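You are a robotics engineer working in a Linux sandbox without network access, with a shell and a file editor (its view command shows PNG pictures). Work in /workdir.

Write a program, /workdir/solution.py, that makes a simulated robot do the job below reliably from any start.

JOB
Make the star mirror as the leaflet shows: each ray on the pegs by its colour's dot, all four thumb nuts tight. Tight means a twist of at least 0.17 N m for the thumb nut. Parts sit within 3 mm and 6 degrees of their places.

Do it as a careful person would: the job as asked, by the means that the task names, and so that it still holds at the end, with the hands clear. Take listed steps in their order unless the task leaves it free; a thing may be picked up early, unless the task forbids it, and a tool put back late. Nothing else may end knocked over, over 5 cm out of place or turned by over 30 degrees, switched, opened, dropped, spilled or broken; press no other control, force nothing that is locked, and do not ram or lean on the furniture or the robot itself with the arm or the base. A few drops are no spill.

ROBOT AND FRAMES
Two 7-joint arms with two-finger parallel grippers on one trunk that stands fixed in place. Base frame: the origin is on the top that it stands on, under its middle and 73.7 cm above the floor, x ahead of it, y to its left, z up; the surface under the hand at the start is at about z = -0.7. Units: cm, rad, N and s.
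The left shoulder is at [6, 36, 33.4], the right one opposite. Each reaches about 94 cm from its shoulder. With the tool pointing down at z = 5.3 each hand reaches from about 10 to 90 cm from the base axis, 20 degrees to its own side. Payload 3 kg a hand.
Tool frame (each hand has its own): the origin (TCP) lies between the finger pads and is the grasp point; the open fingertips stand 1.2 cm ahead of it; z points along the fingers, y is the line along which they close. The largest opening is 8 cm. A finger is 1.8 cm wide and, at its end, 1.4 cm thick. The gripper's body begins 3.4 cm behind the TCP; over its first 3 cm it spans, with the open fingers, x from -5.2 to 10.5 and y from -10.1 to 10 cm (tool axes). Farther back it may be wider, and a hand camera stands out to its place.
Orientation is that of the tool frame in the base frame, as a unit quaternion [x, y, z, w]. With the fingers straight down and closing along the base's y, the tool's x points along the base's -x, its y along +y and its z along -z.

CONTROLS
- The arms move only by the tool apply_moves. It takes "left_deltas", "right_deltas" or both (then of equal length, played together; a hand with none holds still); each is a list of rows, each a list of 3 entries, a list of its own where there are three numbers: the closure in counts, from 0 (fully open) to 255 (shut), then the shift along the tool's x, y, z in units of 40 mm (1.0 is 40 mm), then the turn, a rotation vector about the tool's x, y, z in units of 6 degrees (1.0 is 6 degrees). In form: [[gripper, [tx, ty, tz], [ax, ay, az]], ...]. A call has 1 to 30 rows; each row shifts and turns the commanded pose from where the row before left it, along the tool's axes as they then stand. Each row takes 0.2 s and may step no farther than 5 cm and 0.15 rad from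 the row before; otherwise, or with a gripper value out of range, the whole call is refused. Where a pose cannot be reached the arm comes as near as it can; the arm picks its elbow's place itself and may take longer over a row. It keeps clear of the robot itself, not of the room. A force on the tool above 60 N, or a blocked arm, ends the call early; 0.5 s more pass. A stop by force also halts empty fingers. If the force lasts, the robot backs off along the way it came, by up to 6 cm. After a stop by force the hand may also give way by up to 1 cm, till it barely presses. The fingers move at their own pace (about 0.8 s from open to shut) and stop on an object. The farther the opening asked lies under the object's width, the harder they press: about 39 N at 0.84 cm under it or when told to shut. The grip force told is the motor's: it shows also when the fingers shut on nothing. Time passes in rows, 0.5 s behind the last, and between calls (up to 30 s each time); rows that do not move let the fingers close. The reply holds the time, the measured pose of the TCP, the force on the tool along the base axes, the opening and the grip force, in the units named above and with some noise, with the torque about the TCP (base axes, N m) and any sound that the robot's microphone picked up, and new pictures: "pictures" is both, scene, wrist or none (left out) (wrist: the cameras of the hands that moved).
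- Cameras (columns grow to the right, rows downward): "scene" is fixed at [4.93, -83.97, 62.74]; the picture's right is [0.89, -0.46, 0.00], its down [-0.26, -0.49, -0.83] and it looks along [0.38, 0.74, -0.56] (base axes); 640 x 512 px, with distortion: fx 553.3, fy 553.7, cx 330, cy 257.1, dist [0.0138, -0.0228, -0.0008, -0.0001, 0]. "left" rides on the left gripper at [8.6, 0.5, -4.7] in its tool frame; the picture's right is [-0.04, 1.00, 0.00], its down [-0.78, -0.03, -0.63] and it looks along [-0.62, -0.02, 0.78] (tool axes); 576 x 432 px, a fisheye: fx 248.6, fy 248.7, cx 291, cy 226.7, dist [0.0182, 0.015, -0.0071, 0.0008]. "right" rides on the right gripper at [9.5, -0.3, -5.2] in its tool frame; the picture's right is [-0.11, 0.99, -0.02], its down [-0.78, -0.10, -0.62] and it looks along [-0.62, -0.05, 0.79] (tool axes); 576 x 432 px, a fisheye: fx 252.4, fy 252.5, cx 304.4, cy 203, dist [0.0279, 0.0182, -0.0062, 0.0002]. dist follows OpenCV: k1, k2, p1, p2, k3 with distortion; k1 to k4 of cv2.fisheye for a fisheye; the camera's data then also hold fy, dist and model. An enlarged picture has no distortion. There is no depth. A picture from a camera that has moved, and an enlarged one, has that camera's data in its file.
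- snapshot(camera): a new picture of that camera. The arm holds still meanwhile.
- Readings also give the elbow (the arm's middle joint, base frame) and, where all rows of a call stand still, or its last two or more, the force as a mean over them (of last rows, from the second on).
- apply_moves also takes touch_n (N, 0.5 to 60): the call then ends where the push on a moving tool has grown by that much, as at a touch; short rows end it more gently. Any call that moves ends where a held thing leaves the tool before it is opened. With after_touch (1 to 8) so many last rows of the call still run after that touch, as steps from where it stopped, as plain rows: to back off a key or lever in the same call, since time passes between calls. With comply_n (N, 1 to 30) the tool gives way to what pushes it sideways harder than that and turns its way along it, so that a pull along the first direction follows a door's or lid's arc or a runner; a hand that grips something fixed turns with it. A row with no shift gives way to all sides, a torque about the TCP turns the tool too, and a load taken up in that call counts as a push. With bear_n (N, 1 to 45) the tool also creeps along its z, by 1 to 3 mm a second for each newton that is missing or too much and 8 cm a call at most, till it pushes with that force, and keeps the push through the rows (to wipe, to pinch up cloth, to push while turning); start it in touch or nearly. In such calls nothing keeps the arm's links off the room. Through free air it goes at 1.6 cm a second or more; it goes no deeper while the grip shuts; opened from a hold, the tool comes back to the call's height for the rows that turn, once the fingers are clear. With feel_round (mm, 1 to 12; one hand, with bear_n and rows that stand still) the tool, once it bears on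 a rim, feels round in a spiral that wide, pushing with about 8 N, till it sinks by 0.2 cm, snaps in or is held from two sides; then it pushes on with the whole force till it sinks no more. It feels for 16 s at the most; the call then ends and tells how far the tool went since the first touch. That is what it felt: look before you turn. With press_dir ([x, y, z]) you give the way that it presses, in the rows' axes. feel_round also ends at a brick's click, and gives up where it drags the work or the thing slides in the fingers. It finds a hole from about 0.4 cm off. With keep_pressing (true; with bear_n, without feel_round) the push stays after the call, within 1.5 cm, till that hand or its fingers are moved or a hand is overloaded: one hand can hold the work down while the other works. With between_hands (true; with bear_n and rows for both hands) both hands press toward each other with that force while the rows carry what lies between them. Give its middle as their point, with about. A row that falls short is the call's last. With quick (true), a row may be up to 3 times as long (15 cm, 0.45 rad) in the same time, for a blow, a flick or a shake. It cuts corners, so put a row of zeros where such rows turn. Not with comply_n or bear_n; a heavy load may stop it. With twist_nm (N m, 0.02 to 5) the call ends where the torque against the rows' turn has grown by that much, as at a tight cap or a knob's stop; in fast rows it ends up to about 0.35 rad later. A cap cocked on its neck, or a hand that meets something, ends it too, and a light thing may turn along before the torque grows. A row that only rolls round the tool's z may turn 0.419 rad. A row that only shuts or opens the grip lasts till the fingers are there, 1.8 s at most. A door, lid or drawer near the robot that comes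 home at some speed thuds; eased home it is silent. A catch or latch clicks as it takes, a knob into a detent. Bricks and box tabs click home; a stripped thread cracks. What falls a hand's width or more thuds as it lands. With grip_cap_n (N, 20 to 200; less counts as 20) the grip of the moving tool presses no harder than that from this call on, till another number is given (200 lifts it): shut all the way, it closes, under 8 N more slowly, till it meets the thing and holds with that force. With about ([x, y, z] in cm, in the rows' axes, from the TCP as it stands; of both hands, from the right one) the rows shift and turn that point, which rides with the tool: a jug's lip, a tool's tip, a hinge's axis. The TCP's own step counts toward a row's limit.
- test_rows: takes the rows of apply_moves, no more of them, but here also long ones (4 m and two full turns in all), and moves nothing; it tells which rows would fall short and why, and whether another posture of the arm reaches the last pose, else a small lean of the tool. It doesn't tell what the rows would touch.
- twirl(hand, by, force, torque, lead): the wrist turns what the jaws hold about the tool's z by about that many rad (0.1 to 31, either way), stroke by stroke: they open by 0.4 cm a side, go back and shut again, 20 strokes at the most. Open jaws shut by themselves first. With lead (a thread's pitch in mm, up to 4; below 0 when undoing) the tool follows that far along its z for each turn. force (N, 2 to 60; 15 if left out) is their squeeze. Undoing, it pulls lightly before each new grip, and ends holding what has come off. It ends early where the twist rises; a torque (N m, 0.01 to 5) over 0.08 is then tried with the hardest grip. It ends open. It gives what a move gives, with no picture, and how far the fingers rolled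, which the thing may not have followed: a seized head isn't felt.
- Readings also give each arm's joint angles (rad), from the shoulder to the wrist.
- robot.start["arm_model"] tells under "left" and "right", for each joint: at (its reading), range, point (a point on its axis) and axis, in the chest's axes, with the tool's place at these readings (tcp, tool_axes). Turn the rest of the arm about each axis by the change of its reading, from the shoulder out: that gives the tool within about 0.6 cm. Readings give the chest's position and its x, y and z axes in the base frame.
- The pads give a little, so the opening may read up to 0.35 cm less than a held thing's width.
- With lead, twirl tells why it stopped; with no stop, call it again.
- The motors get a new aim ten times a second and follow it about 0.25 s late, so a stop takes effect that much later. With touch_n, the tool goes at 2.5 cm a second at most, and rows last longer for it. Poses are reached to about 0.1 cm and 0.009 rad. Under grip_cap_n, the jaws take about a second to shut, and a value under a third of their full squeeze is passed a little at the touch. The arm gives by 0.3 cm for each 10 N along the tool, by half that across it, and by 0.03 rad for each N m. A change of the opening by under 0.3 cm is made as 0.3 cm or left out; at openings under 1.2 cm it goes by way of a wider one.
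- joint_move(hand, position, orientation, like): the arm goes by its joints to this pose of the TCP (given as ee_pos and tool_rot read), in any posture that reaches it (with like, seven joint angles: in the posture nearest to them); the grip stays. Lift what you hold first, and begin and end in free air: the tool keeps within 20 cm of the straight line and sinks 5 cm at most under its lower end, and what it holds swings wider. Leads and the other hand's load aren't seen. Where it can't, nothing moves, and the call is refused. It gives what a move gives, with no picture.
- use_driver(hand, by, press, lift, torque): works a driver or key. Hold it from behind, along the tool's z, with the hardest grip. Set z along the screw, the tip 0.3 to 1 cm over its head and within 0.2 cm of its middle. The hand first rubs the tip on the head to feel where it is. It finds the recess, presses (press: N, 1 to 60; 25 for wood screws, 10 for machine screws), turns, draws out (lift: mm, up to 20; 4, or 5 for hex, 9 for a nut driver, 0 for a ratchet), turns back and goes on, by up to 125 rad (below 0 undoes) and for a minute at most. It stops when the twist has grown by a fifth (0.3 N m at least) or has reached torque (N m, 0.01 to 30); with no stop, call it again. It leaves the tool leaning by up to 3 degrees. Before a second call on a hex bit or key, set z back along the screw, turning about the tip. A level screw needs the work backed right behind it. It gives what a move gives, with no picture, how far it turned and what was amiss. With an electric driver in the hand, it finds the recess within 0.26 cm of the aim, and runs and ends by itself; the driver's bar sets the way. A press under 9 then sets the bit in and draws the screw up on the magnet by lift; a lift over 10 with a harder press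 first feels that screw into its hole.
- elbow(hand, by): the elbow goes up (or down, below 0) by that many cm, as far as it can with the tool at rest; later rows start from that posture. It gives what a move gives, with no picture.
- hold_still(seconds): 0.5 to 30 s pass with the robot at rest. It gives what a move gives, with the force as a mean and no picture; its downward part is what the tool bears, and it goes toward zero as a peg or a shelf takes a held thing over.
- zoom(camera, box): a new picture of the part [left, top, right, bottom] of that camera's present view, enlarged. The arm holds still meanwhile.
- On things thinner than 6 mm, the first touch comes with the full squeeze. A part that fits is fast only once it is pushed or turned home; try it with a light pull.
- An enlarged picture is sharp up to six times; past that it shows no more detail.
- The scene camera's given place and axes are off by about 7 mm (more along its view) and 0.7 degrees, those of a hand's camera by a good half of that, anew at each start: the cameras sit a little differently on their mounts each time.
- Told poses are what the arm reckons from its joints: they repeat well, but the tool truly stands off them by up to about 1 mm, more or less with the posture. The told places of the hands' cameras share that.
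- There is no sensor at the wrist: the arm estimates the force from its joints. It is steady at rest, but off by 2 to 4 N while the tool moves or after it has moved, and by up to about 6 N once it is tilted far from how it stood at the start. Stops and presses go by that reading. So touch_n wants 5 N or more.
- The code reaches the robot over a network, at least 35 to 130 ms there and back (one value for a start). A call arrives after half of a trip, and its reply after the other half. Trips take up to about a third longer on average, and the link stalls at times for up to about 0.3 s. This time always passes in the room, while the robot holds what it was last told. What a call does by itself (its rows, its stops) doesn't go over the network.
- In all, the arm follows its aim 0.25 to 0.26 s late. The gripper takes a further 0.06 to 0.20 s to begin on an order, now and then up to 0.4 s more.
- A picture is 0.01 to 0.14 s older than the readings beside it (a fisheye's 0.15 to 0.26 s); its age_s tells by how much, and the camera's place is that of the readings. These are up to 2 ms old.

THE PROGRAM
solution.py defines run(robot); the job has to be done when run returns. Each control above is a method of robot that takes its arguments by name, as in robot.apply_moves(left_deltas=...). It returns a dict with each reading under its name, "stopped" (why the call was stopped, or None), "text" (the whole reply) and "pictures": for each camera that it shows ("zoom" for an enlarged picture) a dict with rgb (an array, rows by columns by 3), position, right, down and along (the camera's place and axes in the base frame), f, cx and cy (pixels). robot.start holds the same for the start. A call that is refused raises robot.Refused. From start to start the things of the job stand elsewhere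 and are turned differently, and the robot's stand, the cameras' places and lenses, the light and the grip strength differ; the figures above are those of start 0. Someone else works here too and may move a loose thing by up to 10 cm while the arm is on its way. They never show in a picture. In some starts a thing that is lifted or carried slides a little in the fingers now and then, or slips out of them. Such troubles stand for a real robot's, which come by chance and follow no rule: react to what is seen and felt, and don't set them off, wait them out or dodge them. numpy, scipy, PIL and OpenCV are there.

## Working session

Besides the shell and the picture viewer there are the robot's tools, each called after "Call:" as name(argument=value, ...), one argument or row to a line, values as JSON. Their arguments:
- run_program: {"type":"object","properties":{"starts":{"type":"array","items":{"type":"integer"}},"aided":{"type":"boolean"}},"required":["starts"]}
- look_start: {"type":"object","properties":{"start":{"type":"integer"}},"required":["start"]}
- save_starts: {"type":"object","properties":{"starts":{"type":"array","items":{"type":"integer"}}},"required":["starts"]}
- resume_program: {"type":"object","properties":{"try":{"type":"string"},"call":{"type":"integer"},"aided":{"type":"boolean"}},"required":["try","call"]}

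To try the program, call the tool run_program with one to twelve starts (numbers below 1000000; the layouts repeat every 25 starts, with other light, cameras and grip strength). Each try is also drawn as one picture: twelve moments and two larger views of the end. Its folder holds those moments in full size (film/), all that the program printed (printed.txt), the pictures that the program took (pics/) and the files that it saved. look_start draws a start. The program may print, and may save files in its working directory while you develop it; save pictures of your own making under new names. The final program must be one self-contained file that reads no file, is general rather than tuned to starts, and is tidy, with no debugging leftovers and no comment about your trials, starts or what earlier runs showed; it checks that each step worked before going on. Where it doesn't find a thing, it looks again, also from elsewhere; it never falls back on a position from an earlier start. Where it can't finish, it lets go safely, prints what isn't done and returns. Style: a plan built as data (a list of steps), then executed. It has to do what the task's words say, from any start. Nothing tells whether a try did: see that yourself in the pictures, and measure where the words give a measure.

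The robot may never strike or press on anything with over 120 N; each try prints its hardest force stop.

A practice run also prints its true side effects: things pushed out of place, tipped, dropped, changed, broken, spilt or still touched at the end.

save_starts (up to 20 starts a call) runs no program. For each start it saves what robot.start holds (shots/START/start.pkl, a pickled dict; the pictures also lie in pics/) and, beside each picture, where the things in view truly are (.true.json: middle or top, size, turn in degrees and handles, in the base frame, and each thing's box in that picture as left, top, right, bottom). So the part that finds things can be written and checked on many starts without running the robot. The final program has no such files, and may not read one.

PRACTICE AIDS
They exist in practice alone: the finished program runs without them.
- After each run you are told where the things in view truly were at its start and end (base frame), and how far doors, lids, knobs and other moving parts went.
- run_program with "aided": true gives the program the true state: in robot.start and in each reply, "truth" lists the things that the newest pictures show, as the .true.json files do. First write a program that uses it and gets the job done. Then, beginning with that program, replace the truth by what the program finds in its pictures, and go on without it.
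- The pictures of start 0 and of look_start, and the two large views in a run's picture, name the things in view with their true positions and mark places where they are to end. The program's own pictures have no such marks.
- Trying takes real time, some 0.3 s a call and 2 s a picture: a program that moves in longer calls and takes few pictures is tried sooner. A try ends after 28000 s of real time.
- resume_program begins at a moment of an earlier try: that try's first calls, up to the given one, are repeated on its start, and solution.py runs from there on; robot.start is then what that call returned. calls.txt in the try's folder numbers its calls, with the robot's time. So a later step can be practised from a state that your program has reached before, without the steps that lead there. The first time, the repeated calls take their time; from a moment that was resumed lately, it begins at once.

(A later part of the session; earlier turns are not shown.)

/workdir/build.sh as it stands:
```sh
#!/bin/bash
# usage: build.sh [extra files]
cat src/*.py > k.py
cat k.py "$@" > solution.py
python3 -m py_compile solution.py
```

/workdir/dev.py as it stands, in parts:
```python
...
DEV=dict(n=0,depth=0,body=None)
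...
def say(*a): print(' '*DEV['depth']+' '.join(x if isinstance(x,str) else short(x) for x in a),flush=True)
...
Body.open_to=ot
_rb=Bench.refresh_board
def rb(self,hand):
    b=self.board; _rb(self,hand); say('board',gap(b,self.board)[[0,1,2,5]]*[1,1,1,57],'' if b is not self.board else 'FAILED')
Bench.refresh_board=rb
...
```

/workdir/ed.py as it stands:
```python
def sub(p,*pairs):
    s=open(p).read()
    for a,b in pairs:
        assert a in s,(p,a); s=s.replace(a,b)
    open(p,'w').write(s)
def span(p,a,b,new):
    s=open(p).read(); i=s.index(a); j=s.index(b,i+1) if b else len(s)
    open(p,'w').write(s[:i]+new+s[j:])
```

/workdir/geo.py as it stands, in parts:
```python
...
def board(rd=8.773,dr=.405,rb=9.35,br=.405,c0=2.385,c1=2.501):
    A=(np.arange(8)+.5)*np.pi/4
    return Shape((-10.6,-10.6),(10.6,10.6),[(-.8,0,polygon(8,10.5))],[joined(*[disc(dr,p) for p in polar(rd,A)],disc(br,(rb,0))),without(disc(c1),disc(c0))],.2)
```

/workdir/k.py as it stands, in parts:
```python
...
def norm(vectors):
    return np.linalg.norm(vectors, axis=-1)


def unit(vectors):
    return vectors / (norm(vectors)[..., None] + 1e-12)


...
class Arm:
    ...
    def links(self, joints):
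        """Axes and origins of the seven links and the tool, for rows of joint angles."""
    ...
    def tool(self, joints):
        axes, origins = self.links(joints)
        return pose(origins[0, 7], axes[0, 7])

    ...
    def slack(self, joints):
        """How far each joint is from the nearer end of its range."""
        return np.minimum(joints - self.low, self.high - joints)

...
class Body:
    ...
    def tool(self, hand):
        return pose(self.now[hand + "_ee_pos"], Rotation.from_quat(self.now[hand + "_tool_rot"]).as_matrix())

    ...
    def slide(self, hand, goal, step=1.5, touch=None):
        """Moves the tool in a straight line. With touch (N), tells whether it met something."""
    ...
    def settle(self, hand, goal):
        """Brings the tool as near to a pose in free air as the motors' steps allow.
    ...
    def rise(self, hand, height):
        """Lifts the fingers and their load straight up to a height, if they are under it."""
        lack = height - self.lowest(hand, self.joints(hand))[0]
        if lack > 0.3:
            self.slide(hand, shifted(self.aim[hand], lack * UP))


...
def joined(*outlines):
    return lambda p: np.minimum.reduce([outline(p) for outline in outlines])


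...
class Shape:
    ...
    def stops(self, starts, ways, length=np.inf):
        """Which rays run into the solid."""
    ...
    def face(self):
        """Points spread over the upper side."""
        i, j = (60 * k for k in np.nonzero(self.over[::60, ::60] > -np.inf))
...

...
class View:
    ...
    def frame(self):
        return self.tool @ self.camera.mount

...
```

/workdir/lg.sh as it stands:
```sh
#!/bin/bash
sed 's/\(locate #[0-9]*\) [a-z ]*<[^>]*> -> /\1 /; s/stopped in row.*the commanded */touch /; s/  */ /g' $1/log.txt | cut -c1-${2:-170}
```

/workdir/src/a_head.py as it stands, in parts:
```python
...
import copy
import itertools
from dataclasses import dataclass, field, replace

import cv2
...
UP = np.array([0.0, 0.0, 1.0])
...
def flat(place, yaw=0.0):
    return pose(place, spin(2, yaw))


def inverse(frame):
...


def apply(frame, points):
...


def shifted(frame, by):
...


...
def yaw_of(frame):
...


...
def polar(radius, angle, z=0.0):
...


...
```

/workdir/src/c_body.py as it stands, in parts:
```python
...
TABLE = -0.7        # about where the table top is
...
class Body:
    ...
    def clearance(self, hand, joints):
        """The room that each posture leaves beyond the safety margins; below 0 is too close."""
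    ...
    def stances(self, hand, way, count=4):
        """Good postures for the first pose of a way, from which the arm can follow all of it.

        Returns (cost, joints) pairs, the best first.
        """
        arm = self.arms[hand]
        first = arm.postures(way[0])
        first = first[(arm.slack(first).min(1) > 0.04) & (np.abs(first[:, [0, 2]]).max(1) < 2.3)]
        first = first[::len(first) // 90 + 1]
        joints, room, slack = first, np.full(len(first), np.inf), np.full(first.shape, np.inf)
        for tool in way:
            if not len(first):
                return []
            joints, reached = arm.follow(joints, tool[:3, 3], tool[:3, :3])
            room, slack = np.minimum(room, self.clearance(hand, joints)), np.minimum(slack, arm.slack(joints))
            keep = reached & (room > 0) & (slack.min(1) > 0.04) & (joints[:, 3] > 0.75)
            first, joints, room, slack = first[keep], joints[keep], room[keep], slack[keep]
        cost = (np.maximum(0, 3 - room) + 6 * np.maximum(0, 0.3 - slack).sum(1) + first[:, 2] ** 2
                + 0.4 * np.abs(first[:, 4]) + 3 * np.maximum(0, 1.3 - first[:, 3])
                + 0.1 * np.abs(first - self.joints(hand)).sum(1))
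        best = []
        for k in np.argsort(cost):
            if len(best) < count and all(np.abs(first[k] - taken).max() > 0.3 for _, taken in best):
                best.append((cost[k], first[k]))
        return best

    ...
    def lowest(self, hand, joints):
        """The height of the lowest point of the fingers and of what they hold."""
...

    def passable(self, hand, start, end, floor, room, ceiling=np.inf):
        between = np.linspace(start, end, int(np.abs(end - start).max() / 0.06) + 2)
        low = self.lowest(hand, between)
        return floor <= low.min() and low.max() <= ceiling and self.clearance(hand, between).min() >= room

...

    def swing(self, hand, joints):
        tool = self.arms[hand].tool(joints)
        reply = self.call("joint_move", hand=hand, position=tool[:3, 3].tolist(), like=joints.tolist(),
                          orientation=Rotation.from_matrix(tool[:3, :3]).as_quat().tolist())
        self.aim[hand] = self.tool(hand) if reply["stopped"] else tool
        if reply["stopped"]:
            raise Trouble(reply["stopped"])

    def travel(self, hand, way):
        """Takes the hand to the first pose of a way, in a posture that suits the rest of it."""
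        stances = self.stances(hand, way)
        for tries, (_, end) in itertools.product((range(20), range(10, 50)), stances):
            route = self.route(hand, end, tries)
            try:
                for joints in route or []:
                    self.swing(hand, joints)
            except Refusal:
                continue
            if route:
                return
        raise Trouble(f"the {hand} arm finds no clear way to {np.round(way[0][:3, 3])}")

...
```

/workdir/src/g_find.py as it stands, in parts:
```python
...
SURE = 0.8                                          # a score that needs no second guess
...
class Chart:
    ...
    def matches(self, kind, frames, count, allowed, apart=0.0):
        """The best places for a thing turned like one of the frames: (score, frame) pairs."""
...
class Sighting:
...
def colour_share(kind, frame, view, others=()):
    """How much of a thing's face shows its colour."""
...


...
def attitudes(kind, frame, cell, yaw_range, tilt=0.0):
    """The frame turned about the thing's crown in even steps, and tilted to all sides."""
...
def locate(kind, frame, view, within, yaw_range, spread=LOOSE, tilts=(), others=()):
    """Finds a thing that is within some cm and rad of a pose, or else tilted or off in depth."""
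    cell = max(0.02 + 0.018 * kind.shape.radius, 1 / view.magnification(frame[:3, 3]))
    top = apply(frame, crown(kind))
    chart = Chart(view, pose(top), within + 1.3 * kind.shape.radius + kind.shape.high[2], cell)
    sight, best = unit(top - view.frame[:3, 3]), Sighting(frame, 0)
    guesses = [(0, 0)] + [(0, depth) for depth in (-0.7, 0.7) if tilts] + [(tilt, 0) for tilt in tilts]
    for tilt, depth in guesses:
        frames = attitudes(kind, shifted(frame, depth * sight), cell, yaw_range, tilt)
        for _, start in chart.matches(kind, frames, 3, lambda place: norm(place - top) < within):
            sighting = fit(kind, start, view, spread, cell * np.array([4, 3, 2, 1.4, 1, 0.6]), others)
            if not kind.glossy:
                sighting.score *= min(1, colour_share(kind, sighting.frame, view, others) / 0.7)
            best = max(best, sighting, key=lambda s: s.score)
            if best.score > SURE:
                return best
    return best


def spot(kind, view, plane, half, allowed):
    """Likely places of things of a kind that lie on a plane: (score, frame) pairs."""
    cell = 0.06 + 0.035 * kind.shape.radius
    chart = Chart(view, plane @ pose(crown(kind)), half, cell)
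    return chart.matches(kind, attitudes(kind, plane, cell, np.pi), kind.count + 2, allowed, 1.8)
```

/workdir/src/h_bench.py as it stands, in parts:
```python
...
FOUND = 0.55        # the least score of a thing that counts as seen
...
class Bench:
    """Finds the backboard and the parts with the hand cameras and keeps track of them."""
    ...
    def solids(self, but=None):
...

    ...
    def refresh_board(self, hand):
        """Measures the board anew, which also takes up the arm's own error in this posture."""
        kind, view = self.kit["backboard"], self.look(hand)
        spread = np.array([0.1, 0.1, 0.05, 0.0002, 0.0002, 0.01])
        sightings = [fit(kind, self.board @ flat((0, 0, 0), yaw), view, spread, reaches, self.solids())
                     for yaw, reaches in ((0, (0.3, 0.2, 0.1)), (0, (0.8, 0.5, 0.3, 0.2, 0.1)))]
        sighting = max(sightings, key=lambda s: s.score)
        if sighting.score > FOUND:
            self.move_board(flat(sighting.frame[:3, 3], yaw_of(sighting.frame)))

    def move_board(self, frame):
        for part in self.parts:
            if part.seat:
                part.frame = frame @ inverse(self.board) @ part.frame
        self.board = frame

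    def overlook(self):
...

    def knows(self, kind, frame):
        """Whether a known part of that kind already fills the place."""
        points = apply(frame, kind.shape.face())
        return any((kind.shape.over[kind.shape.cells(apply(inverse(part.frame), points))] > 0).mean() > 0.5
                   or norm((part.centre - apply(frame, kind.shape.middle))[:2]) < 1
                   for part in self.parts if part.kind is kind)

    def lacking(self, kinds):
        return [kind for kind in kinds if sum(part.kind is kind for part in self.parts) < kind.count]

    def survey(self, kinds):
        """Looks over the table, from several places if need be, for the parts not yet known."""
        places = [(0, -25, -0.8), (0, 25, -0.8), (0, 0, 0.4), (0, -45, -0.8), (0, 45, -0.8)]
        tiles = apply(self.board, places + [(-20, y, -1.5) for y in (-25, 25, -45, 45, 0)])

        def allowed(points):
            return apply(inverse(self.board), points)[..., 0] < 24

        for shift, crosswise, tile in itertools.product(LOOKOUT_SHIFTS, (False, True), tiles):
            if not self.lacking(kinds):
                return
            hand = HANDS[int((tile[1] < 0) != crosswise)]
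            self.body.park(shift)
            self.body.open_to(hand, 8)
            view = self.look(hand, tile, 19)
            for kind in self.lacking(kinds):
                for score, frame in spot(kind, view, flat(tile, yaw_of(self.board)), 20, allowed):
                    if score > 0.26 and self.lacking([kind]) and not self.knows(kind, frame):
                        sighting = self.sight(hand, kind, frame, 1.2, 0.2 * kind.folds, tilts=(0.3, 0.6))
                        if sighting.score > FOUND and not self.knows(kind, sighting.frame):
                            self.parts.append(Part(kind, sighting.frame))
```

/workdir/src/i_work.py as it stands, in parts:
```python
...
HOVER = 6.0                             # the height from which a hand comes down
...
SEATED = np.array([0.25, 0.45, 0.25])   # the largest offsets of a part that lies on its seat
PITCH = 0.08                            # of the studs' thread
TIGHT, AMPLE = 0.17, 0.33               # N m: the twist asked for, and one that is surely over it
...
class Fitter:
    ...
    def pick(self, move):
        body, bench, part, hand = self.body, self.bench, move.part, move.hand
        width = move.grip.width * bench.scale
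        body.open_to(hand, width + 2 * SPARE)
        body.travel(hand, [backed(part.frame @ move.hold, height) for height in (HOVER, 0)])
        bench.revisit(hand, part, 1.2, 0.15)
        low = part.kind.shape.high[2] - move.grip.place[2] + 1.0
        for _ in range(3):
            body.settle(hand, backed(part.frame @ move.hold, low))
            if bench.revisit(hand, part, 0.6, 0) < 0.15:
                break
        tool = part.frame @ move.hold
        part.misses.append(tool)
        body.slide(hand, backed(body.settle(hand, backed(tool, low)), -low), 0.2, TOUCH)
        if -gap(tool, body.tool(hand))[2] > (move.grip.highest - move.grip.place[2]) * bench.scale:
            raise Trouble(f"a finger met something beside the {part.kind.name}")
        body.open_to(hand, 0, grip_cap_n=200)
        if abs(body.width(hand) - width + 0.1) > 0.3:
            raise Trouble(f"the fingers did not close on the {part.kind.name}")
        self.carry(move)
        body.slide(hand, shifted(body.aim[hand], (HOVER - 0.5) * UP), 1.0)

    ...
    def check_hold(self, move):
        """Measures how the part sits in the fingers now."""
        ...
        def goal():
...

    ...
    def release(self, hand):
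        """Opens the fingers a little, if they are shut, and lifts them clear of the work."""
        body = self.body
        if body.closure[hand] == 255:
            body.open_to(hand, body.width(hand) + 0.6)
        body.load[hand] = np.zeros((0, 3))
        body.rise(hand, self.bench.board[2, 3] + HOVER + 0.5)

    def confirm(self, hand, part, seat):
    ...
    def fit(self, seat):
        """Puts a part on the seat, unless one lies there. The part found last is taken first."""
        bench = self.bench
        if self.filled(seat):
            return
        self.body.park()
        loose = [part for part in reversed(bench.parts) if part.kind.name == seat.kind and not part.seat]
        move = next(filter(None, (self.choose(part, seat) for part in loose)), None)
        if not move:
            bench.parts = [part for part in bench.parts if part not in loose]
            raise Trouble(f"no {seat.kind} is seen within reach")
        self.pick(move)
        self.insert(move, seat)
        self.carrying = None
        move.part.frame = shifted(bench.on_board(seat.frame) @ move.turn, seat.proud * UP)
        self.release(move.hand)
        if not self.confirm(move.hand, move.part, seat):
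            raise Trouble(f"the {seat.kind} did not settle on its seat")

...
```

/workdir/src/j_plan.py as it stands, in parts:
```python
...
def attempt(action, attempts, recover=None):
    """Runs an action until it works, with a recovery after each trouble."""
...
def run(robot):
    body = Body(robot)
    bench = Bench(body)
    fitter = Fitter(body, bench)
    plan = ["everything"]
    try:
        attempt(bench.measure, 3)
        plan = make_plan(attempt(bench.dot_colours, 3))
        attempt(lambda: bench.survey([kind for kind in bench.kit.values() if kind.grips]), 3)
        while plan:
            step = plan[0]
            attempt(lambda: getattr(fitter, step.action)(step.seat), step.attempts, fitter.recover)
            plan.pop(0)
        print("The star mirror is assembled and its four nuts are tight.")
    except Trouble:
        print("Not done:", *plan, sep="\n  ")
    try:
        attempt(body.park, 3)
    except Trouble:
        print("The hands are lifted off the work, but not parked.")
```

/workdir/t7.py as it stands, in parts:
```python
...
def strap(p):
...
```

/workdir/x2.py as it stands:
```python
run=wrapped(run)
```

```bash
cd /workdir && python3 - <<'EOF'
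from ed import *
span('src/c_body.py','    def passable(','    def swing(','''    def passable(self, hand, start, end, floor, ceiling, room):
        """Whether an even move of the joints keeps clear, within a band of heights, and near a straight line."""
        between = np.linspace(start, end, int(np.abs(end - start).max() / 0.06) + 2)
        low, places = self.lowest(hand, between), self.arms[hand].links(between)[1][:, 7]
        direct = norm(places - np.linspace(places[0], places[-1], len(places))).max() < 17
        return (direct and max(floor, min(low[0], low[-1]) - 3) <= low.min() and low.max() <= ceiling
                and self.clearance(hand, between).min() >= room)

    def route(self, hand, end, tries):
        """A few postures that lead to the given one through free air, or None.

        Paths grow at random from both ends until two of them can be joined.
        """
        arm, ends = self.arms[hand], np.array([self.joints(hand), end])
        heights = self.lowest(hand, ends)
        floor = min(heights.min() - 0.5, TABLE + (5.5 if self.room is not None else 30))
        room = min(0, self.clearance(hand, ends).min() - 0.1)
        box = np.maximum(ends.min(0) - 0.7, arm.low + 0.05), np.minimum(ends.max(0) + 0.7, arm.high - 0.05)
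        trees = [[ends[0]]], [[ends[1]]]

        def free(a, b):
            return self.passable(hand, a, b, floor, heights.max() + 4 + k / 20, room)

        def nearest(tree, joints):
            return tree[np.argmin(norm([path[-1] for path in tree] - joints))]

        for k in range(tries):
            grown, other = trees[k % 2], trees[1 - k % 2]
            if k:
                lure = self.random.uniform(*box)
                path = nearest(grown, lure)
                joints = path[-1] + self.random.uniform(0.2, 1) * unit(lure - path[-1])
                if arm.slack(joints).min() < 0.04 or not free(path[-1], joints):
                    continue
                grown.append(path + [joints])
            path = nearest(other, grown[-1][-1])
            if free(grown[-1][-1], path[-1]):
                way, kept = (grown[-1] + path[::-1])[::(-1) ** k], []
                while len(way) > 1:
                    way = way[max([1] + [j for j in range(2, len(way)) if free(way[0], way[j])]):]
                    kept.append(way[0])
                return kept
        return None

''')
sub('src/c_body.py',('itertools.product((range(20), range(10, 50)), stances)','itertools.product((300, 1500), stances)'),
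('+ 0.4 * np.abs(first[:, 4]) +','+ 0.4 * first[:, 4] ** 2 +'))
EOF
./build.sh; (python3 t20.py 0 0 0 2 5 10 > o1.txt &  python3 t20.py 0 1 6 7 8 11 > o2.txt; wait); cat o1.txt o2.txt
```

```text
59 moves len top flip flip lean tchoose troute
[1.14 1.74 8.8  0.17 0.   1.36 0.34 0.04]
[[ 1.    1.42  8.06  0.    0.    0.    0.16  0.04]
 [ 2.    3.01  9.99  1.    0.   10.    0.88  0.06]
 [ 2.    4.22 14.51  1.    0.   10.    1.21  0.11]]
59 moves len top flip flip lean tchoose troute
[1.08 1.69 8.66 0.1  0.07 2.2  0.32 0.04]
[[ 1.    1.46  8.1   0.    0.    0.    0.16  0.04]
 [ 1.    3.19  9.79  0.2   0.   10.    0.9   0.05]
 [ 3.    4.16 11.15  1.    1.   20.    1.09  0.08]]
```

```bash
cd /workdir && (python3 t20.py 10 0 0 1 2 3 4 5 6 7 8 9 10 11 > o1.txt &  python3 t20.py 4 1 0 1 2 3 4 5 6 7 8 9 10 11 > o2.txt; wait); cat o1.txt o2.txt
```

```text
2 NO MOVE thumb nut [16.75 37.46  0.93]
5 NO MOVE thumb nut [15.68 38.85  0.61]
7 NO MOVE pink ray [44.86 43.64  0.98]
7 NO MOVE thumb nut [15.36 41.48  0.71]
174 moves len top flip flip lean tchoose troute
[1.14 1.7  9.01 0.1  0.01 2.24 0.35 0.04]
[[ 1.    1.46  8.53  0.    0.    0.    0.23  0.04]
 [ 2.    3.07 10.15  0.    0.   10.    0.92  0.06]
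 [ 3.    4.5  14.29  1.    1.   20.    1.28  0.17]]
178 moves len top flip flip lean tchoose troute
[1.07 1.63 8.79 0.1  0.02 2.25 0.32 0.04]
[[ 1.    1.42  8.49  0.    0.    0.    0.17  0.04]
 [ 1.    2.76 10.    0.    0.   10.    0.83  0.05]
 [ 2.    4.21 13.37  1.    1.   30.    1.24  0.09]]
```

```bash
cd /workdir && cat > sc.py <<'EOF'
import re,sys,collections,numpy as np
D=collections.defaultdict(list)
for r in sys.argv[1:]:
    ctx=''
    for l in open(r+'/log.txt'):
        w=l.split()[0] if l.split() else ''
        if w in('survey','pick','insert','calibrate','straddle','wrench','find_board'): ctx=w; n=0
        if w=='fit' or w=='check': ctx=w
        m=re.search(r'locate #\d+ ([a-z ]+) <.*-> S([\d.]+)',l)
        if m: last=(m[1].split()[-1],float(m[2])); D[ctx,last[0]].append(last[1]); lc=ctx
        if w=='offsets':
            D[lc,last[0]].pop(); D['confirm-'+lc,last[0]].append(last[1])
for k,v in sorted(D.items()):
    v=np.sort(v); lo=v[v<.45]; hi=v[v>=.45]
    if len(v): print(*k,len(v),'low:',len(lo),lo[-2:],'high:',hi[:7])
EOF
python3 sc.py runs/015*; grep -h offsets runs/015*/log.txt | tr -d '[]' | awk '{print $2,$3,$4}' | python3 -c "
import sys,numpy as np
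a=np.loadtxt(sys.stdin); print(np.percentile(a,(0,50,90,100),axis=0))"
```

```text
calibrate backboard 48 low: 0 [] high: [0.92 0.94 0.94 0.94 0.95 0.96 0.96]
confirm-insert mirror 1 low: 0 [] high: [0.85]
confirm-insert ray 18 low: 0 [] high: [0.8  0.81 0.82 0.82 0.83 0.83 0.84]
confirm-insert ring 1 low: 0 [] high: [0.8]
confirm-insert strap 2 low: 0 [] high: [0.88 0.89]
confirm-survey mirror 1 low: 0 [] high: [0.95]
confirm-survey ray 8 low: 0 [] high: [0.85 0.86 0.87 0.87 0.87 0.87 0.89]
confirm-survey strap 1 low: 0 [] high: [0.88]
find_board backboard 4 low: 0 [] high: [0.86 0.86 0.89 1.  ]
insert mirror 9 low: 0 [] high: [0.82 0.83 0.83 0.83 0.83 0.83 0.84]
insert ray 58 low: 2 [0. 0.] high: [0.75 0.76 0.76 0.78 0.79 0.79 0.8 ]
insert ring 2 low: 0 [] high: [0.8  0.88]
insert strap 4 low: 0 [] high: [0.87 0.9  0.9  0.91]
pick mirror 18 low: 1 [0.09] high: [0.85 0.86 0.86 0.86 0.86 0.86 0.87]
pick nut 16 low: 4 [0.22 0.27] high: [0.55 0.61 0.65 0.67 0.72 0.73 0.75]
pick ray 62 low: 0 [] high: [0.79 0.79 0.8  0.81 0.82 0.83 0.83]
pick ring 2 low: 0 [] high: [0.91 0.91]
pick strap 4 low: 0 [] high: [0.85 0.88 0.91 0.91]
survey mirror 12 low: 1 [0.3] high: [0.56 0.76 0.78 0.78 0.78 0.78 0.79]
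survey nut 65 low: 45 [0.36 0.37] high: [0.56 0.56 0.56 0.57 0.61 0.66 0.72]
survey ray 43 low: 0 [] high: [0.8  0.8  0.8  0.81 0.82 0.82 0.82]
survey ring 4 low: 0 [] high: [0.8  0.88 0.89 0.9 ]
survey strap 10 low: 6 [0.27 0.3 ] high: [0.82 0.89 0.92 0.93]
[[ 0.01   0.    -0.05 ]
 [ 0.055  0.015  0.01 ]
 [ 0.099  0.04   0.04 ]
 [ 0.17   0.08   0.06 ]]
```

```bash
cd /workdir && grep -H "locate.*\(mirror\|nut\).*S0.\(5\|6\|7[0-4]\)" runs/015*/log.txt | sed 's/runs.015_start//; s/log.txt: *locate//; s/<[^>]*> ->//; s/ d .*//' | head -24; grep -h -B1 "offsets \[ *0.1" runs/015*/log.txt | sed 's/<[^>]*> ->//' | cut -c1-150
```

```text
30/ #84 thumb nut  S0.72<43.83 40.17 -0.65 y12.1 t17.2>
30/ #421 thumb nut  S0.57<46.85 3.42 -0.27 y-33.2 t9.5>
30/ #461 thumb nut  S0.56<46.85 3.47 -0.20 y-32.8 t9.3>
30/ #465 thumb nut  S0.73<47.30 4.07 -0.57 y-41.8 t14.3>
30/ #477 thumb nut  S0.72<48.57 5.16 -0.98 y-37.0 t6.1>
30/ #502 thumb nut  S0.56<47.04 3.48 -0.87 y-32.0 t0.8>
30/ #506 thumb nut  S0.67<46.32 4.30 -1.07 y-32.4 t9.5>
30/ #510 thumb nut  S0.55<45.64 4.79 -1.07 y-38.9 t26.5>
30/ #528 thumb nut  S0.56<46.81 4.00 0.10 y-15.2 t7.8>
30/ #532 thumb nut  S0.65<46.66 4.01 -0.63 y-15.2 t12.8>
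30/ #535 thumb nut  S0.61<45.95 4.59 -1.53 y-10.2 t18.5>
35/ #80 mirror  S0.56<20.97 -18.45 0.23 y5.5 t11.0>
35/ #90 thumb nut  S0.61<41.40 62.08 -2.52 y-28.2 t29.4>
50/ #88 thumb nut  S0.66<38.09 33.36 -0.43 y-22.5 t7.7>
  locate #385 pink ray  S0.86<39.02 3.95 1.20 y64.5 t0.2> d [-0.05 -0.08  0.01 -0.16  0.19  0.83] 0.1s
  offsets [0.1  0.08 0.04]
--
  locate #468 pink ray  S0.83<42.21 -5.54 1.13 y-26.5 t0.3> d [-0.07  0.09 -0.07  0.25 -0.12  0.08] 0.1s
  offsets [ 0.11  0.01 -0.04]
--
  locate #135 pink ray  S0.84<31.86 9.67 0.92 y115.3 t0.2> d [-0.02 -0.17  0.02 -0.11 -0.15  0.28] 0.1s
  offsets [0.17 0.03 0.04]
--
  locate #116 pink ray  S0.88<42.95 -0.60 1.13 y26.3 t0.1> d [ 0.07  0.07  0.04  0.04  0.12 -0.41] 0.1s
  offsets [0.1  0.04 0.05]
```

```bash
cd /workdir && python3 - <<'EOF'
from ed import *
sub('src/a_head.py',('import itertools\n','import itertools\nfrom contextlib import suppress\n'))
span('src/g_find.py','    sight, best = unit(top','def spot(','''    sight, best = unit(top - view.frame[:3, 3]), Sighting(frame, 0)

    def starts():
        guesses = [(0, 0)] + [(0, depth) for depth in (-0.7, 0.7) if tilts] + [(tilt, 0) for tilt in tilts]
        for tilt, depth in guesses:
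            frames = attitudes(kind, shifted(frame, depth * sight), cell, yaw_range, tilt)
            yield from (start for _, start in chart.matches(kind, frames, 3, lambda p: norm(p - top) < within))
            if not tilt and not depth:
                yield frame

    for start in starts():
        sighting = fit(kind, start, view, spread, cell * np.array([4, 3, 2, 1.4, 1, 0.6]), others)
        if not kind.glossy:
            sighting.score *= min(1, colour_share(kind, sighting.frame, view, others) / 0.7)
        best = max(best, sighting, key=lambda s: s.score)
        if best.score > SURE:
            break
    return best


''')
span('src/h_bench.py','    def knows(','    def lacking(','''    def knows(self, kind, frame, view):
        """Whether what looks like a new part is a known one of its kind, or the eye of the strap."""
        for part in self.parts:
            if part.kind is kind or part.kind.name == "hanger strap":
                points = apply(inverse(part.frame) @ frame, kind.shape.face())
                eyes = np.broadcast_to(apply(inverse(part.frame), view.frame[:3, 3]), points.shape)
                if (part.kind.shape.stops(eyes, points - eyes).mean() > 0.45
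                        or norm(part.centre - apply(frame, kind.shape.middle)) < 1.5):
                    return True
        return False

''')
sub('src/h_bench.py',('self.knows(kind, frame):','self.knows(kind, frame, view):'),('self.knows(kind, sighting.frame):','self.knows(kind, sighting.frame, view):'),
('''        sightings = [fit(kind, self.board @ flat((0, 0, 0), yaw), view, spread, reaches, self.solids())
                     for yaw, reaches in ((0, (0.3, 0.2, 0.1)), (0, (0.8, 0.5, 0.3, 0.2, 0.1)))]
        sighting = max(sightings, key=lambda s: s.score)
        if sighting.score > FOUND:
            self.move_board(flat(sighting.frame[:3, 3], yaw_of(sighting.frame)))

    def move_board(self, frame):
        for part in self.parts:
            if part.seat:
                part.frame = frame @ inverse(self.board) @ part.frame
        self.board = frame
''','''        sighting = max((fit(kind, self.board, view, spread, (*wide, 0.3, 0.2, 0.1), self.solids())
                        for wide in ((), (0.8, 0.5))), key=lambda s: s.score)
        if sighting.score > FOUND:
            before, self.board = self.board, flat(sighting.frame[:3, 3], yaw_of(sighting.frame))
            for part in self.parts:
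                if part.seat:
                    part.frame = self.board @ inverse(before) @ part.frame
'''))
sub('src/i_work.py',('''        for _ in range(3):
            bench.refresh_board(hand)
            body.settle(hand, shifted(goal(), (caught + 1.8) * UP))
            self.check_hold(move)
            aim = body.settle(hand, shifted(goal(), (caught + 1.8) * UP))
''','''        for aside in GROPES:
            move.part.frame = body.tool(hand) @ inverse(move.hold)
            bench.refresh_board(hand)
            body.slide(hand, shifted(goal(), aside + (caught + 1.8) * UP))
            self.check_hold(move)
            aim = body.settle(hand, shifted(goal(), aside + (caught + 1.8) * UP))
'''),('''PITCH = 0.08 ''','''GROPES = polar([0, 0, 0.15, 0.15, 0.15, 0.15], np.arange(6) * np.pi / 2)    # where a part is tried, in turn
PITCH = 0.08 '''),
('''        body.rise(hand, self.bench.board[2, 3] + HOVER + 0.5)
''','''        with suppress(Trouble):
            body.rise(hand, self.bench.board[2, 3] + HOVER + 0.5)
'''),
('''        self.release(move.hand)
        if not''','''        self.release(move.hand)
        bench.refresh_board(move.hand)
        if not'''))
sub('src/j_plan.py',('''        attempt(lambda: bench.survey([kind for kind in bench.kit.values() if kind.grips]), 3)
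''','''        attempt(bench.take_stock, 3)
'''))
sub('src/h_bench.py',('''    def survey(self, kinds):''','''    def take_stock(self):
        """Finds all the parts, the nuts last, when the strap is known."""
        _, *large, nuts = self.kit.values()
        self.survey(large)
        self.survey([nuts])

    def survey(self, kinds):'''))
sub('dev.py',("""    b=self.board; _rb(self,hand); say('board',""","""    b=self.board; DEV['fs']=[]; _rb(self,hand); say('board #%d'%DEV['n'],max(DEV['fs']),"""),
("_rb=Bench.refresh_board","""_fit=fit
def fit(*a,**k):
    r=_fit(*a,**k); DEV.setdefault('fs',[]).append(r.score); return r
_rb=Bench.refresh_board"""))
EOF
./build.sh dev.py x2.py; cat > tr.sh <<'EOF'
#!/bin/bash
for d in "$@"; do echo "== $d $(grep -h 'END\|assembled\|Not done' $d/log.txt | tr '\n' ' ')"; grep -n "^ *Trouble\|ODD\|FAILED\|Traceb" $d/log.txt | cut -c1-180 | head -${N:-12}; done
EOF
chmod +x tr.sh
```

```text
(no output)
```

Call:
run_program(
  starts=[50,30,35,27],
)

```text
start 50: the program ran to its end; ended at 1139 s after 955 calls; force stops 0; side effects: none; picture: runs/016_start50/film.png
truly, at the start (base frame, cm): forked ray middle [28.1, 21.5, 1.1], turned 15.0 degrees; forked ray middle [31.0, -22.4, 1.1], turned -166.0 degrees; forked ray middle [45.6, -29.4, 1.1], turned 16.0 degrees; forked ray middle [44.6, -21.1, 1.1], turned -1.0 degrees; forked ray middle [28.0, 14.0, 1.1], turned 10.0 degrees; forked ray middle [41.9, 22.5, 1.1], turned 15.0 degrees; forked ray middle [42.8, 14.8, 1.1], turned 170.0 degrees; forked ray middle [31.9, -29.9, 1.1], turned -174.0 degrees; hanger strap middle [41.4, 31.8, 1.1], turned 68.0 degrees; round mirror middle [27.0, -41.5, 0.9], turned -39.0 degrees; clamp ring middle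 [46.4, -38.0, 1.2], turned -102.0 degrees; thumb nut middle [31.5, 30.2, 0.8], turned -47.0 degrees; thumb nut middle [28.6, 39.1, -0.1], turned 166.0 degrees; leaflet middle [64.8, -1.3, 13.5], turned -87.0 degrees; eight-sided backboard middle [36.8, -3.8, 1.6], turned -86.0 degrees; mirror kit board middle [36.8, -3.8, 0.2], turned -86.0 degrees
truly, at the end (base frame, cm): forked ray middle [29.6, -7.3, 1.2], turned -156.0 degrees; forked ray middle [44.2, -6.5, 1.2], turned -20.0 degrees; forked ray middle [40.1, -11.0, 1.2], turned -66.0 degrees; forked ray middle [29.3, -1.2, 1.2], turned 160.0 degrees; forked ray middle [43.9, -0.4, 1.2], turned 25.0 degrees; forked ray middle [39.4, 3.6, 1.2], turned 70.0 degrees; forked ray middle [33.3, 3.3, 1.2], turned 115.0 degrees; forked ray middle [34.1, -11.3, 1.2], turned -111.0 degrees; hanger strap middle [45.0, -3.4, 1.2], turned -87.0 degrees; round mirror middle [36.8, -3.9, 1.7], turned -115.0 degrees; clamp ring middle [36.7, -3.8, 1.6], turned -87.0 degrees; thumb nut middle [10.0, 25.3, -0.1], turned 132.0 degrees; thumb nut middle [32.7, -4.0, 2.5], turned -138.0 degrees; thumb nut middle [36.5, 0.2, 2.5], turned 77.0 degrees; thumb nut middle [40.8, -3.6, 2.5], turned 22.0 degrees

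start 30: the program ran to its end; ended at 908 s after 730 calls; force stops 0; side effects: none; picture: runs/016_start30/film.png
truly, at the start (base frame, cm): forked ray middle [42.3, -14.5, 1.0], turned 1.0 degrees; forked ray middle [27.0, 21.8, 1.0], turned 179.0 degrees; forked ray middle [40.5, 30.4, 1.0], turned 178.0 degrees; forked ray middle [27.0, 29.4, 1.0], turned 172.0 degrees; forked ray middle [28.2, -23.4, 1.0], turned 3.0 degrees; forked ray middle [28.7, -14.9, 1.0], turned 2.0 degrees; forked ray middle [40.5, 22.1, 1.0], turned 6.0 degrees; forked ray middle [42.7, -22.3, 1.0], turned -176.0 degrees; hanger strap middle [39.8, 39.2, 1.0], turned -81.0 degrees; round mirror middle [28.5, -35.0, 0.8], turned -3.0 degrees; clamp ring middle [43.5, -31.4, 1.1], turned -61.0 degrees; thumb nut middle [19.9, 38.1, 0.7], turned -117.0 degrees; thumb nut middle [22.2, 43.4, 0.7], turned 148.0 degrees; thumb nut middle [27.7, 34.0, 0.7], turned 176.0 degrees; thumb nut middle [32.7, 48.6, -0.2], turned 150.0 degrees; leaflet middle [62.9, 7.1, 12.5], turned -89.0 degrees
truly, at the end (base frame, cm): forked ray middle [27.3, 0.2, 1.1], turned -158.0 degrees; forked ray middle [37.6, 10.8, 1.1], turned 70.0 degrees; forked ray middle [31.5, 10.7, 1.1], turned 113.0 degrees; forked ray middle [27.2, 6.3, 1.1], turned 159.0 degrees; forked ray middle [37.9, -4.0, 1.1], turned -67.0 degrees; forked ray middle [31.7, -4.2, 1.1], turned -112.0 degrees; forked ray middle [42.0, 6.6, 1.1], turned 23.0 degrees; forked ray middle [42.2, 0.4, 1.1], turned -22.0 degrees; hanger strap middle [43.1, 3.5, 1.1], turned -90.0 degrees; round mirror middle [34.7, 3.3, 1.6], turned 74.0 degrees; clamp ring middle [34.7, 3.4, 1.5], turned 1.0 degrees; thumb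 nut middle [19.9, 38.1, 0.7], turned -117.0 degrees; thumb nut middle [30.5, 3.3, 2.4], turned 68.0 degrees; thumb nut middle [27.7, 34.0, 0.7], turned 176.0 degrees; thumb nut middle [38.8, 3.4, 2.4], turned -71.0 degrees

start 35: the program ran to its end; ended at 525 s after 459 calls; force stops 0; side effects: none; picture: runs/016_start35/film.png
truly, at the start (base frame, cm): forked ray middle [28.3, -3.4, 1.2], turned -176.0 degrees; forked ray middle [37.8, 43.7, 1.2], turned 10.0 degrees; forked ray middle [27.1, 5.3, 1.2], turned -178.0 degrees; forked ray middle [42.3, 6.2, 1.2], turned -168.0 degrees; forked ray middle [23.8, 41.6, 1.2], turned 15.0 degrees; forked ray middle [37.4, 51.7, 1.2], turned 12.0 degrees; forked ray middle [23.0, 49.9, 1.2], turned -173.0 degrees; forked ray middle [42.6, -2.1, 1.2], turned 13.0 degrees; hanger strap middle [37.2, 60.9, 1.2], turned -105.0 degrees; round mirror middle [20.8, -18.5, 0.8], turned 36.0 degrees; clamp ring middle [44.1, -11.1, 1.3], turned -83.0 degrees; thumb nut middle [17.7, 58.3, 0.8], turned -176.0 degrees; thumb nut middle [14.9, 60.7, 0.8], turned -8.0 degrees; thumb nut middle [23.6, 58.9, 0.8], turned -1.0 degrees; thumb nut middle [31.6, 67.2, 0.1], turned 104.0 degrees; leaflet middle [59.3, 27.0, 12.9], turned -84.0 degrees
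truly, at the end (base frame, cm): forked ray middle [36.7, 17.1, 1.3], turned -61.0 degrees; forked ray middle [35.2, 32.0, 1.3], turned 73.0 degrees; forked ray middle [25.7, 20.4, 1.3], turned -152.0 degrees; forked ray middle [42.3, 6.2, 1.2], turned -168.0 degrees; forked ray middle [40.1, 28.1, 1.3], turned 29.0 degrees; forked ray middle [37.1, 51.8, 1.2], turned 13.0 degrees; forked ray middle [29.0, 31.5, 1.3], turned 117.0 degrees; forked ray middle [42.6, -2.1, 1.2], turned 13.0 degrees; hanger strap middle [37.2, 60.9, 1.2], turned -105.0 degrees; round mirror middle [20.8, -18.5, 0.8], turned 36.0 degrees; clamp ring middle [44.1, -11.1, 1.3], turned -83.0 degrees; thumb nut middle [17.7, 58.3, 0.8], turned -176.0 degrees; thumb nut middle [14.9, 60.7, 0.8], turned -8.0 degrees; thumb nut middle [23.6, 58.9, 0.8], turned -1.0 degrees; thumb nut middle [31.6, 67.2, 0.1], turned 104.0 degrees; leaflet middle [59.3, 27.0, 12.9], turned -84.0 degrees

start 27: the program ran to its end; ended at 1207 s after 976 calls; force stops 0; side effects: none; picture: runs/016_start27/film.png
truly, at the start (base frame, cm): forked ray middle [30.7, 25.6, 1.2], turned 7.0 degrees; forked ray middle [40.9, -29.9, 1.2], turned 169.0 degrees; forked ray middle [27.0, -20.5, 1.2], turned -9.0 degrees; forked ray middle [45.3, 24.6, 1.2], turned -23.0 degrees; forked ray middle [41.5, -21.5, 1.2], turned 3.0 degrees; forked ray middle [29.6, 17.2, 1.2], turned -4.0 degrees; forked ray middle [26.8, -28.7, 1.2], turned -174.0 degrees; forked ray middle [44.0, 15.9, 1.2], turned -14.0 degrees; hanger strap middle [46.0, 33.6, 1.2], turned 101.0 degrees; round mirror middle [28.8, -43.7, 1.0], turned -169.0 degrees; clamp ring middle [40.7, -39.1, 1.3], turned -87.0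 degrees; thumb nut middle [24.9, 32.4, 0.9], turned -162.0 degrees; thumb nut middle [29.0, 38.6, 0.9], turned -180.0 degrees; thumb nut middle [33.0, 34.0, 0.9], turned 108.0 degrees; thumb nut middle [41.8, 39.4, 0.9], turned -170.0 degrees; leaflet middle [63.4, -5.6, 13.2], turned -93.0 degrees
truly, at the end (base frame, cm): forked ray middle [43.6, 0.2, 1.3], turned 17.0 degrees; forked ray middle [43.1, -6.2, 1.3], turned -27.0 degrees; forked ray middle [33.2, 5.6, 1.3], turned 108.0 degrees; forked ray middle [39.5, 5.1, 1.3], turned 63.0 degrees; forked ray middle [27.8, -4.8, 1.3], turned -163.0 degrees; forked ray middle [28.4, 1.5, 1.3], turned 152.0 degrees; forked ray middle [38.2, -10.2, 1.3], turned -73.0 degrees; forked ray middle [32.0, -9.7, 1.3], turned -117.0 degrees; hanger strap middle [44.4, -3.1, 1.3], turned -96.0 degrees; round mirror middle [35.8, -2.3, 1.9], turned 114.0 degrees; clamp ring middle [35.8, -2.3, 1.8], turned -95.0 degrees; thumb nut middle [36.1, 1.9, 2.7], turned 105.0 degrees; thumb nut middle [31.5, -1.9, 2.7], turned -169.0 degrees; thumb nut middle [35.4, -6.6, 2.7], turned 128.0 degrees; thumb nut middle [40.0, -2.7, 2.7], turned 67.0 degrees
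```

```bash
cd /workdir; ./tr.sh runs/016*; grep -h "twists" runs/016*/log.txt | awk '{n=NF; s=""; for(i=(n>8?n-6:2);i<=n;i++) s=s" "$i; print n-1,s}'
```

```text
== runs/016_start27 Not done: END 1571.9463460445404 1207.4 
195:Trouble: the right arm finds no clear way to [36. -3.  9.]
210:Trouble: the right arm finds no clear way to [36. -2.  9.]
225:Trouble: the right arm finds no clear way to [36. -2.  9.]
528:Trouble: the clamp ring is not on its seat
536:Trouble: the clamp ring is not on its seat
== runs/016_start30 Not done: END 1172.8230066299438 907.7 
356:    #678 apply_moves None ODD left hand out of reach, approached as far as the arm can: row 2 (row 2: the arm would meet the robot's body; short by 0.5 cm and 0.0 rad) <20.56 3
359:Trouble: the left arm fell short of [20.2 38.   3.6]
366:    #687 apply_moves None ODD left hand out of reach, approached as far as the arm can: row 2 (row 2: the arm would meet the robot's body; short by 0.8 cm and 0.0 rad) <20.56 3
369:Trouble: the left arm fell short of [20.2 38.   3.6]
376:    #696 apply_moves None ODD left hand out of reach, approached as far as the arm can: row 2 (row 2: the arm would meet the robot's body; short by 0.8 cm and 0.0 rad) <20.61 3
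379:Trouble: the left arm fell short of [20.2 38.   3.6]
386:    #706 apply_moves None ODD left hand out of reach, approached as far as the arm can: row 2 (row 2: the arm would meet the robot's body; short by 0.8 cm and 0.0 rad) <20.58 3
389:Trouble: the left arm fell short of [20.2 38.1  3.6]
391:   #707 apply_moves None ODD left hand out of reach, approached as far as the arm can: row 2 (row 2: the arm would meet the robot's body; short by 1.1 cm and 0.0 rad) <20.57 37
397:    #715 apply_moves None ODD left hand out of reach, approached as far as the arm can: row 2 (row 2: the arm would meet the robot's body; short by 0.8 cm and 0.0 rad) <20.60 3
400:Trouble: the left arm fell short of [20.2 38.1  3.6]
407:    #724 apply_moves None ODD left hand out of reach, approached as far as the arm can: row 2 (row 2: the arm would meet the robot's body; short by 0.6 cm and 0.0 rad) <20.55 3
== runs/016_start35 Not done: END 528.7463748455048 525.3 
132:Trouble: the left arm finds no clear way to [26. 26.  8.]
146:Trouble: the left arm finds no clear way to [26. 26.  8.]
161:Trouble: the left arm finds no clear way to [26. 26.  8.]
175:Trouble: the left arm finds no clear way to [26. 26.  8.]
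189:Trouble: the left arm finds no clear way to [26. 26.  8.]
203:Trouble: the left arm finds no clear way to [26. 26.  8.]
217:Trouble: the left arm finds no clear way to [26. 26.  8.]
232:Trouble: the left arm finds no clear way to [26. 26.  8.]
== runs/016_start50 Not done: END 1554.3328466415405 1028.6 
196:Trouble: the right arm finds no clear way to [37. -4.  9.]
409:Trouble: no thumb nut is seen within reach
428:Trouble: no thumb nut is seen within reach
447:Trouble: no thumb nut is seen within reach
465:Trouble: no thumb nut is seen within reach
484:Trouble: no thumb nut is seen within reach
501:Trouble: no thumb nut is seen within reach
520:Trouble: no thumb nut is seen within reach
539:Trouble: no thumb nut is seen within reach
18  0.11/2.27 0.22/2.27 0.41/2.27 0.32/2.27 0.33/2.29 0.21/2.29 0.02/2.20
2  0.50/2.14 0.69/2.14
9  0.18/2.14 0.23/2.14 0.42/2.14 0.28/2.14 0.24/2.14 0.42/2.14 0.49/2.14
16  0.05/2.14 0.03/2.14 0.05/2.14 0.04/2.14 0.26/2.14 0.36/2.14 0.41/2.14
11  0.16/2.14 0.12/2.14 0.23/2.14 0.28/2.14 0.28/2.14 0.41/2.14 0.54/2.18
18  -0.05/2.05 0.05/2.05 -0.08/2.05 -0.02/2.05 -0.08/2.05 0.06/2.05 0.09/2.05
11  0.13/2.07 0.06/2.07 0.15/2.07 0.06/2.07 0.25/2.07 0.43/2.07 0.53/2.07
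18  0.16/2.07 0.20/2.07 0.31/2.07 0.32/2.07 0.28/2.07 0.17/2.07 0.21/2.07
6  0.20/2.07 0.28/2.07 0.26/2.07 0.23/2.07 0.36/2.07 0.35/2.07
18  0.00/2.04 -0.15/2.04 -0.10/2.04 -0.04/2.04 0.01/2.04 -0.09/2.04 -0.03/2.04
11  -0.01/2.04 0.10/2.04 0.16/2.04 0.30/2.04 0.27/2.04 0.46/2.04 0.45/2.07
18  0.05/2.04 -0.06/2.04 -0.03/2.04 -0.03/2.04 0.09/2.04 0.11/2.04 0.26/2.04
6  0.28/2.04 0.13/2.04 0.32/2.04 0.17/2.04 0.39/2.07 0.50/2.07
18  -0.18/2.04 -0.06/2.04 0.04/2.04 -0.05/2.04 -0.07/2.04 -0.09/2.04 -0.03/2.04
10  0.05/2.04 0.10/2.04 0.09/2.04 0.16/2.04 0.32/2.04 0.34/2.04 0.35/2.07
```

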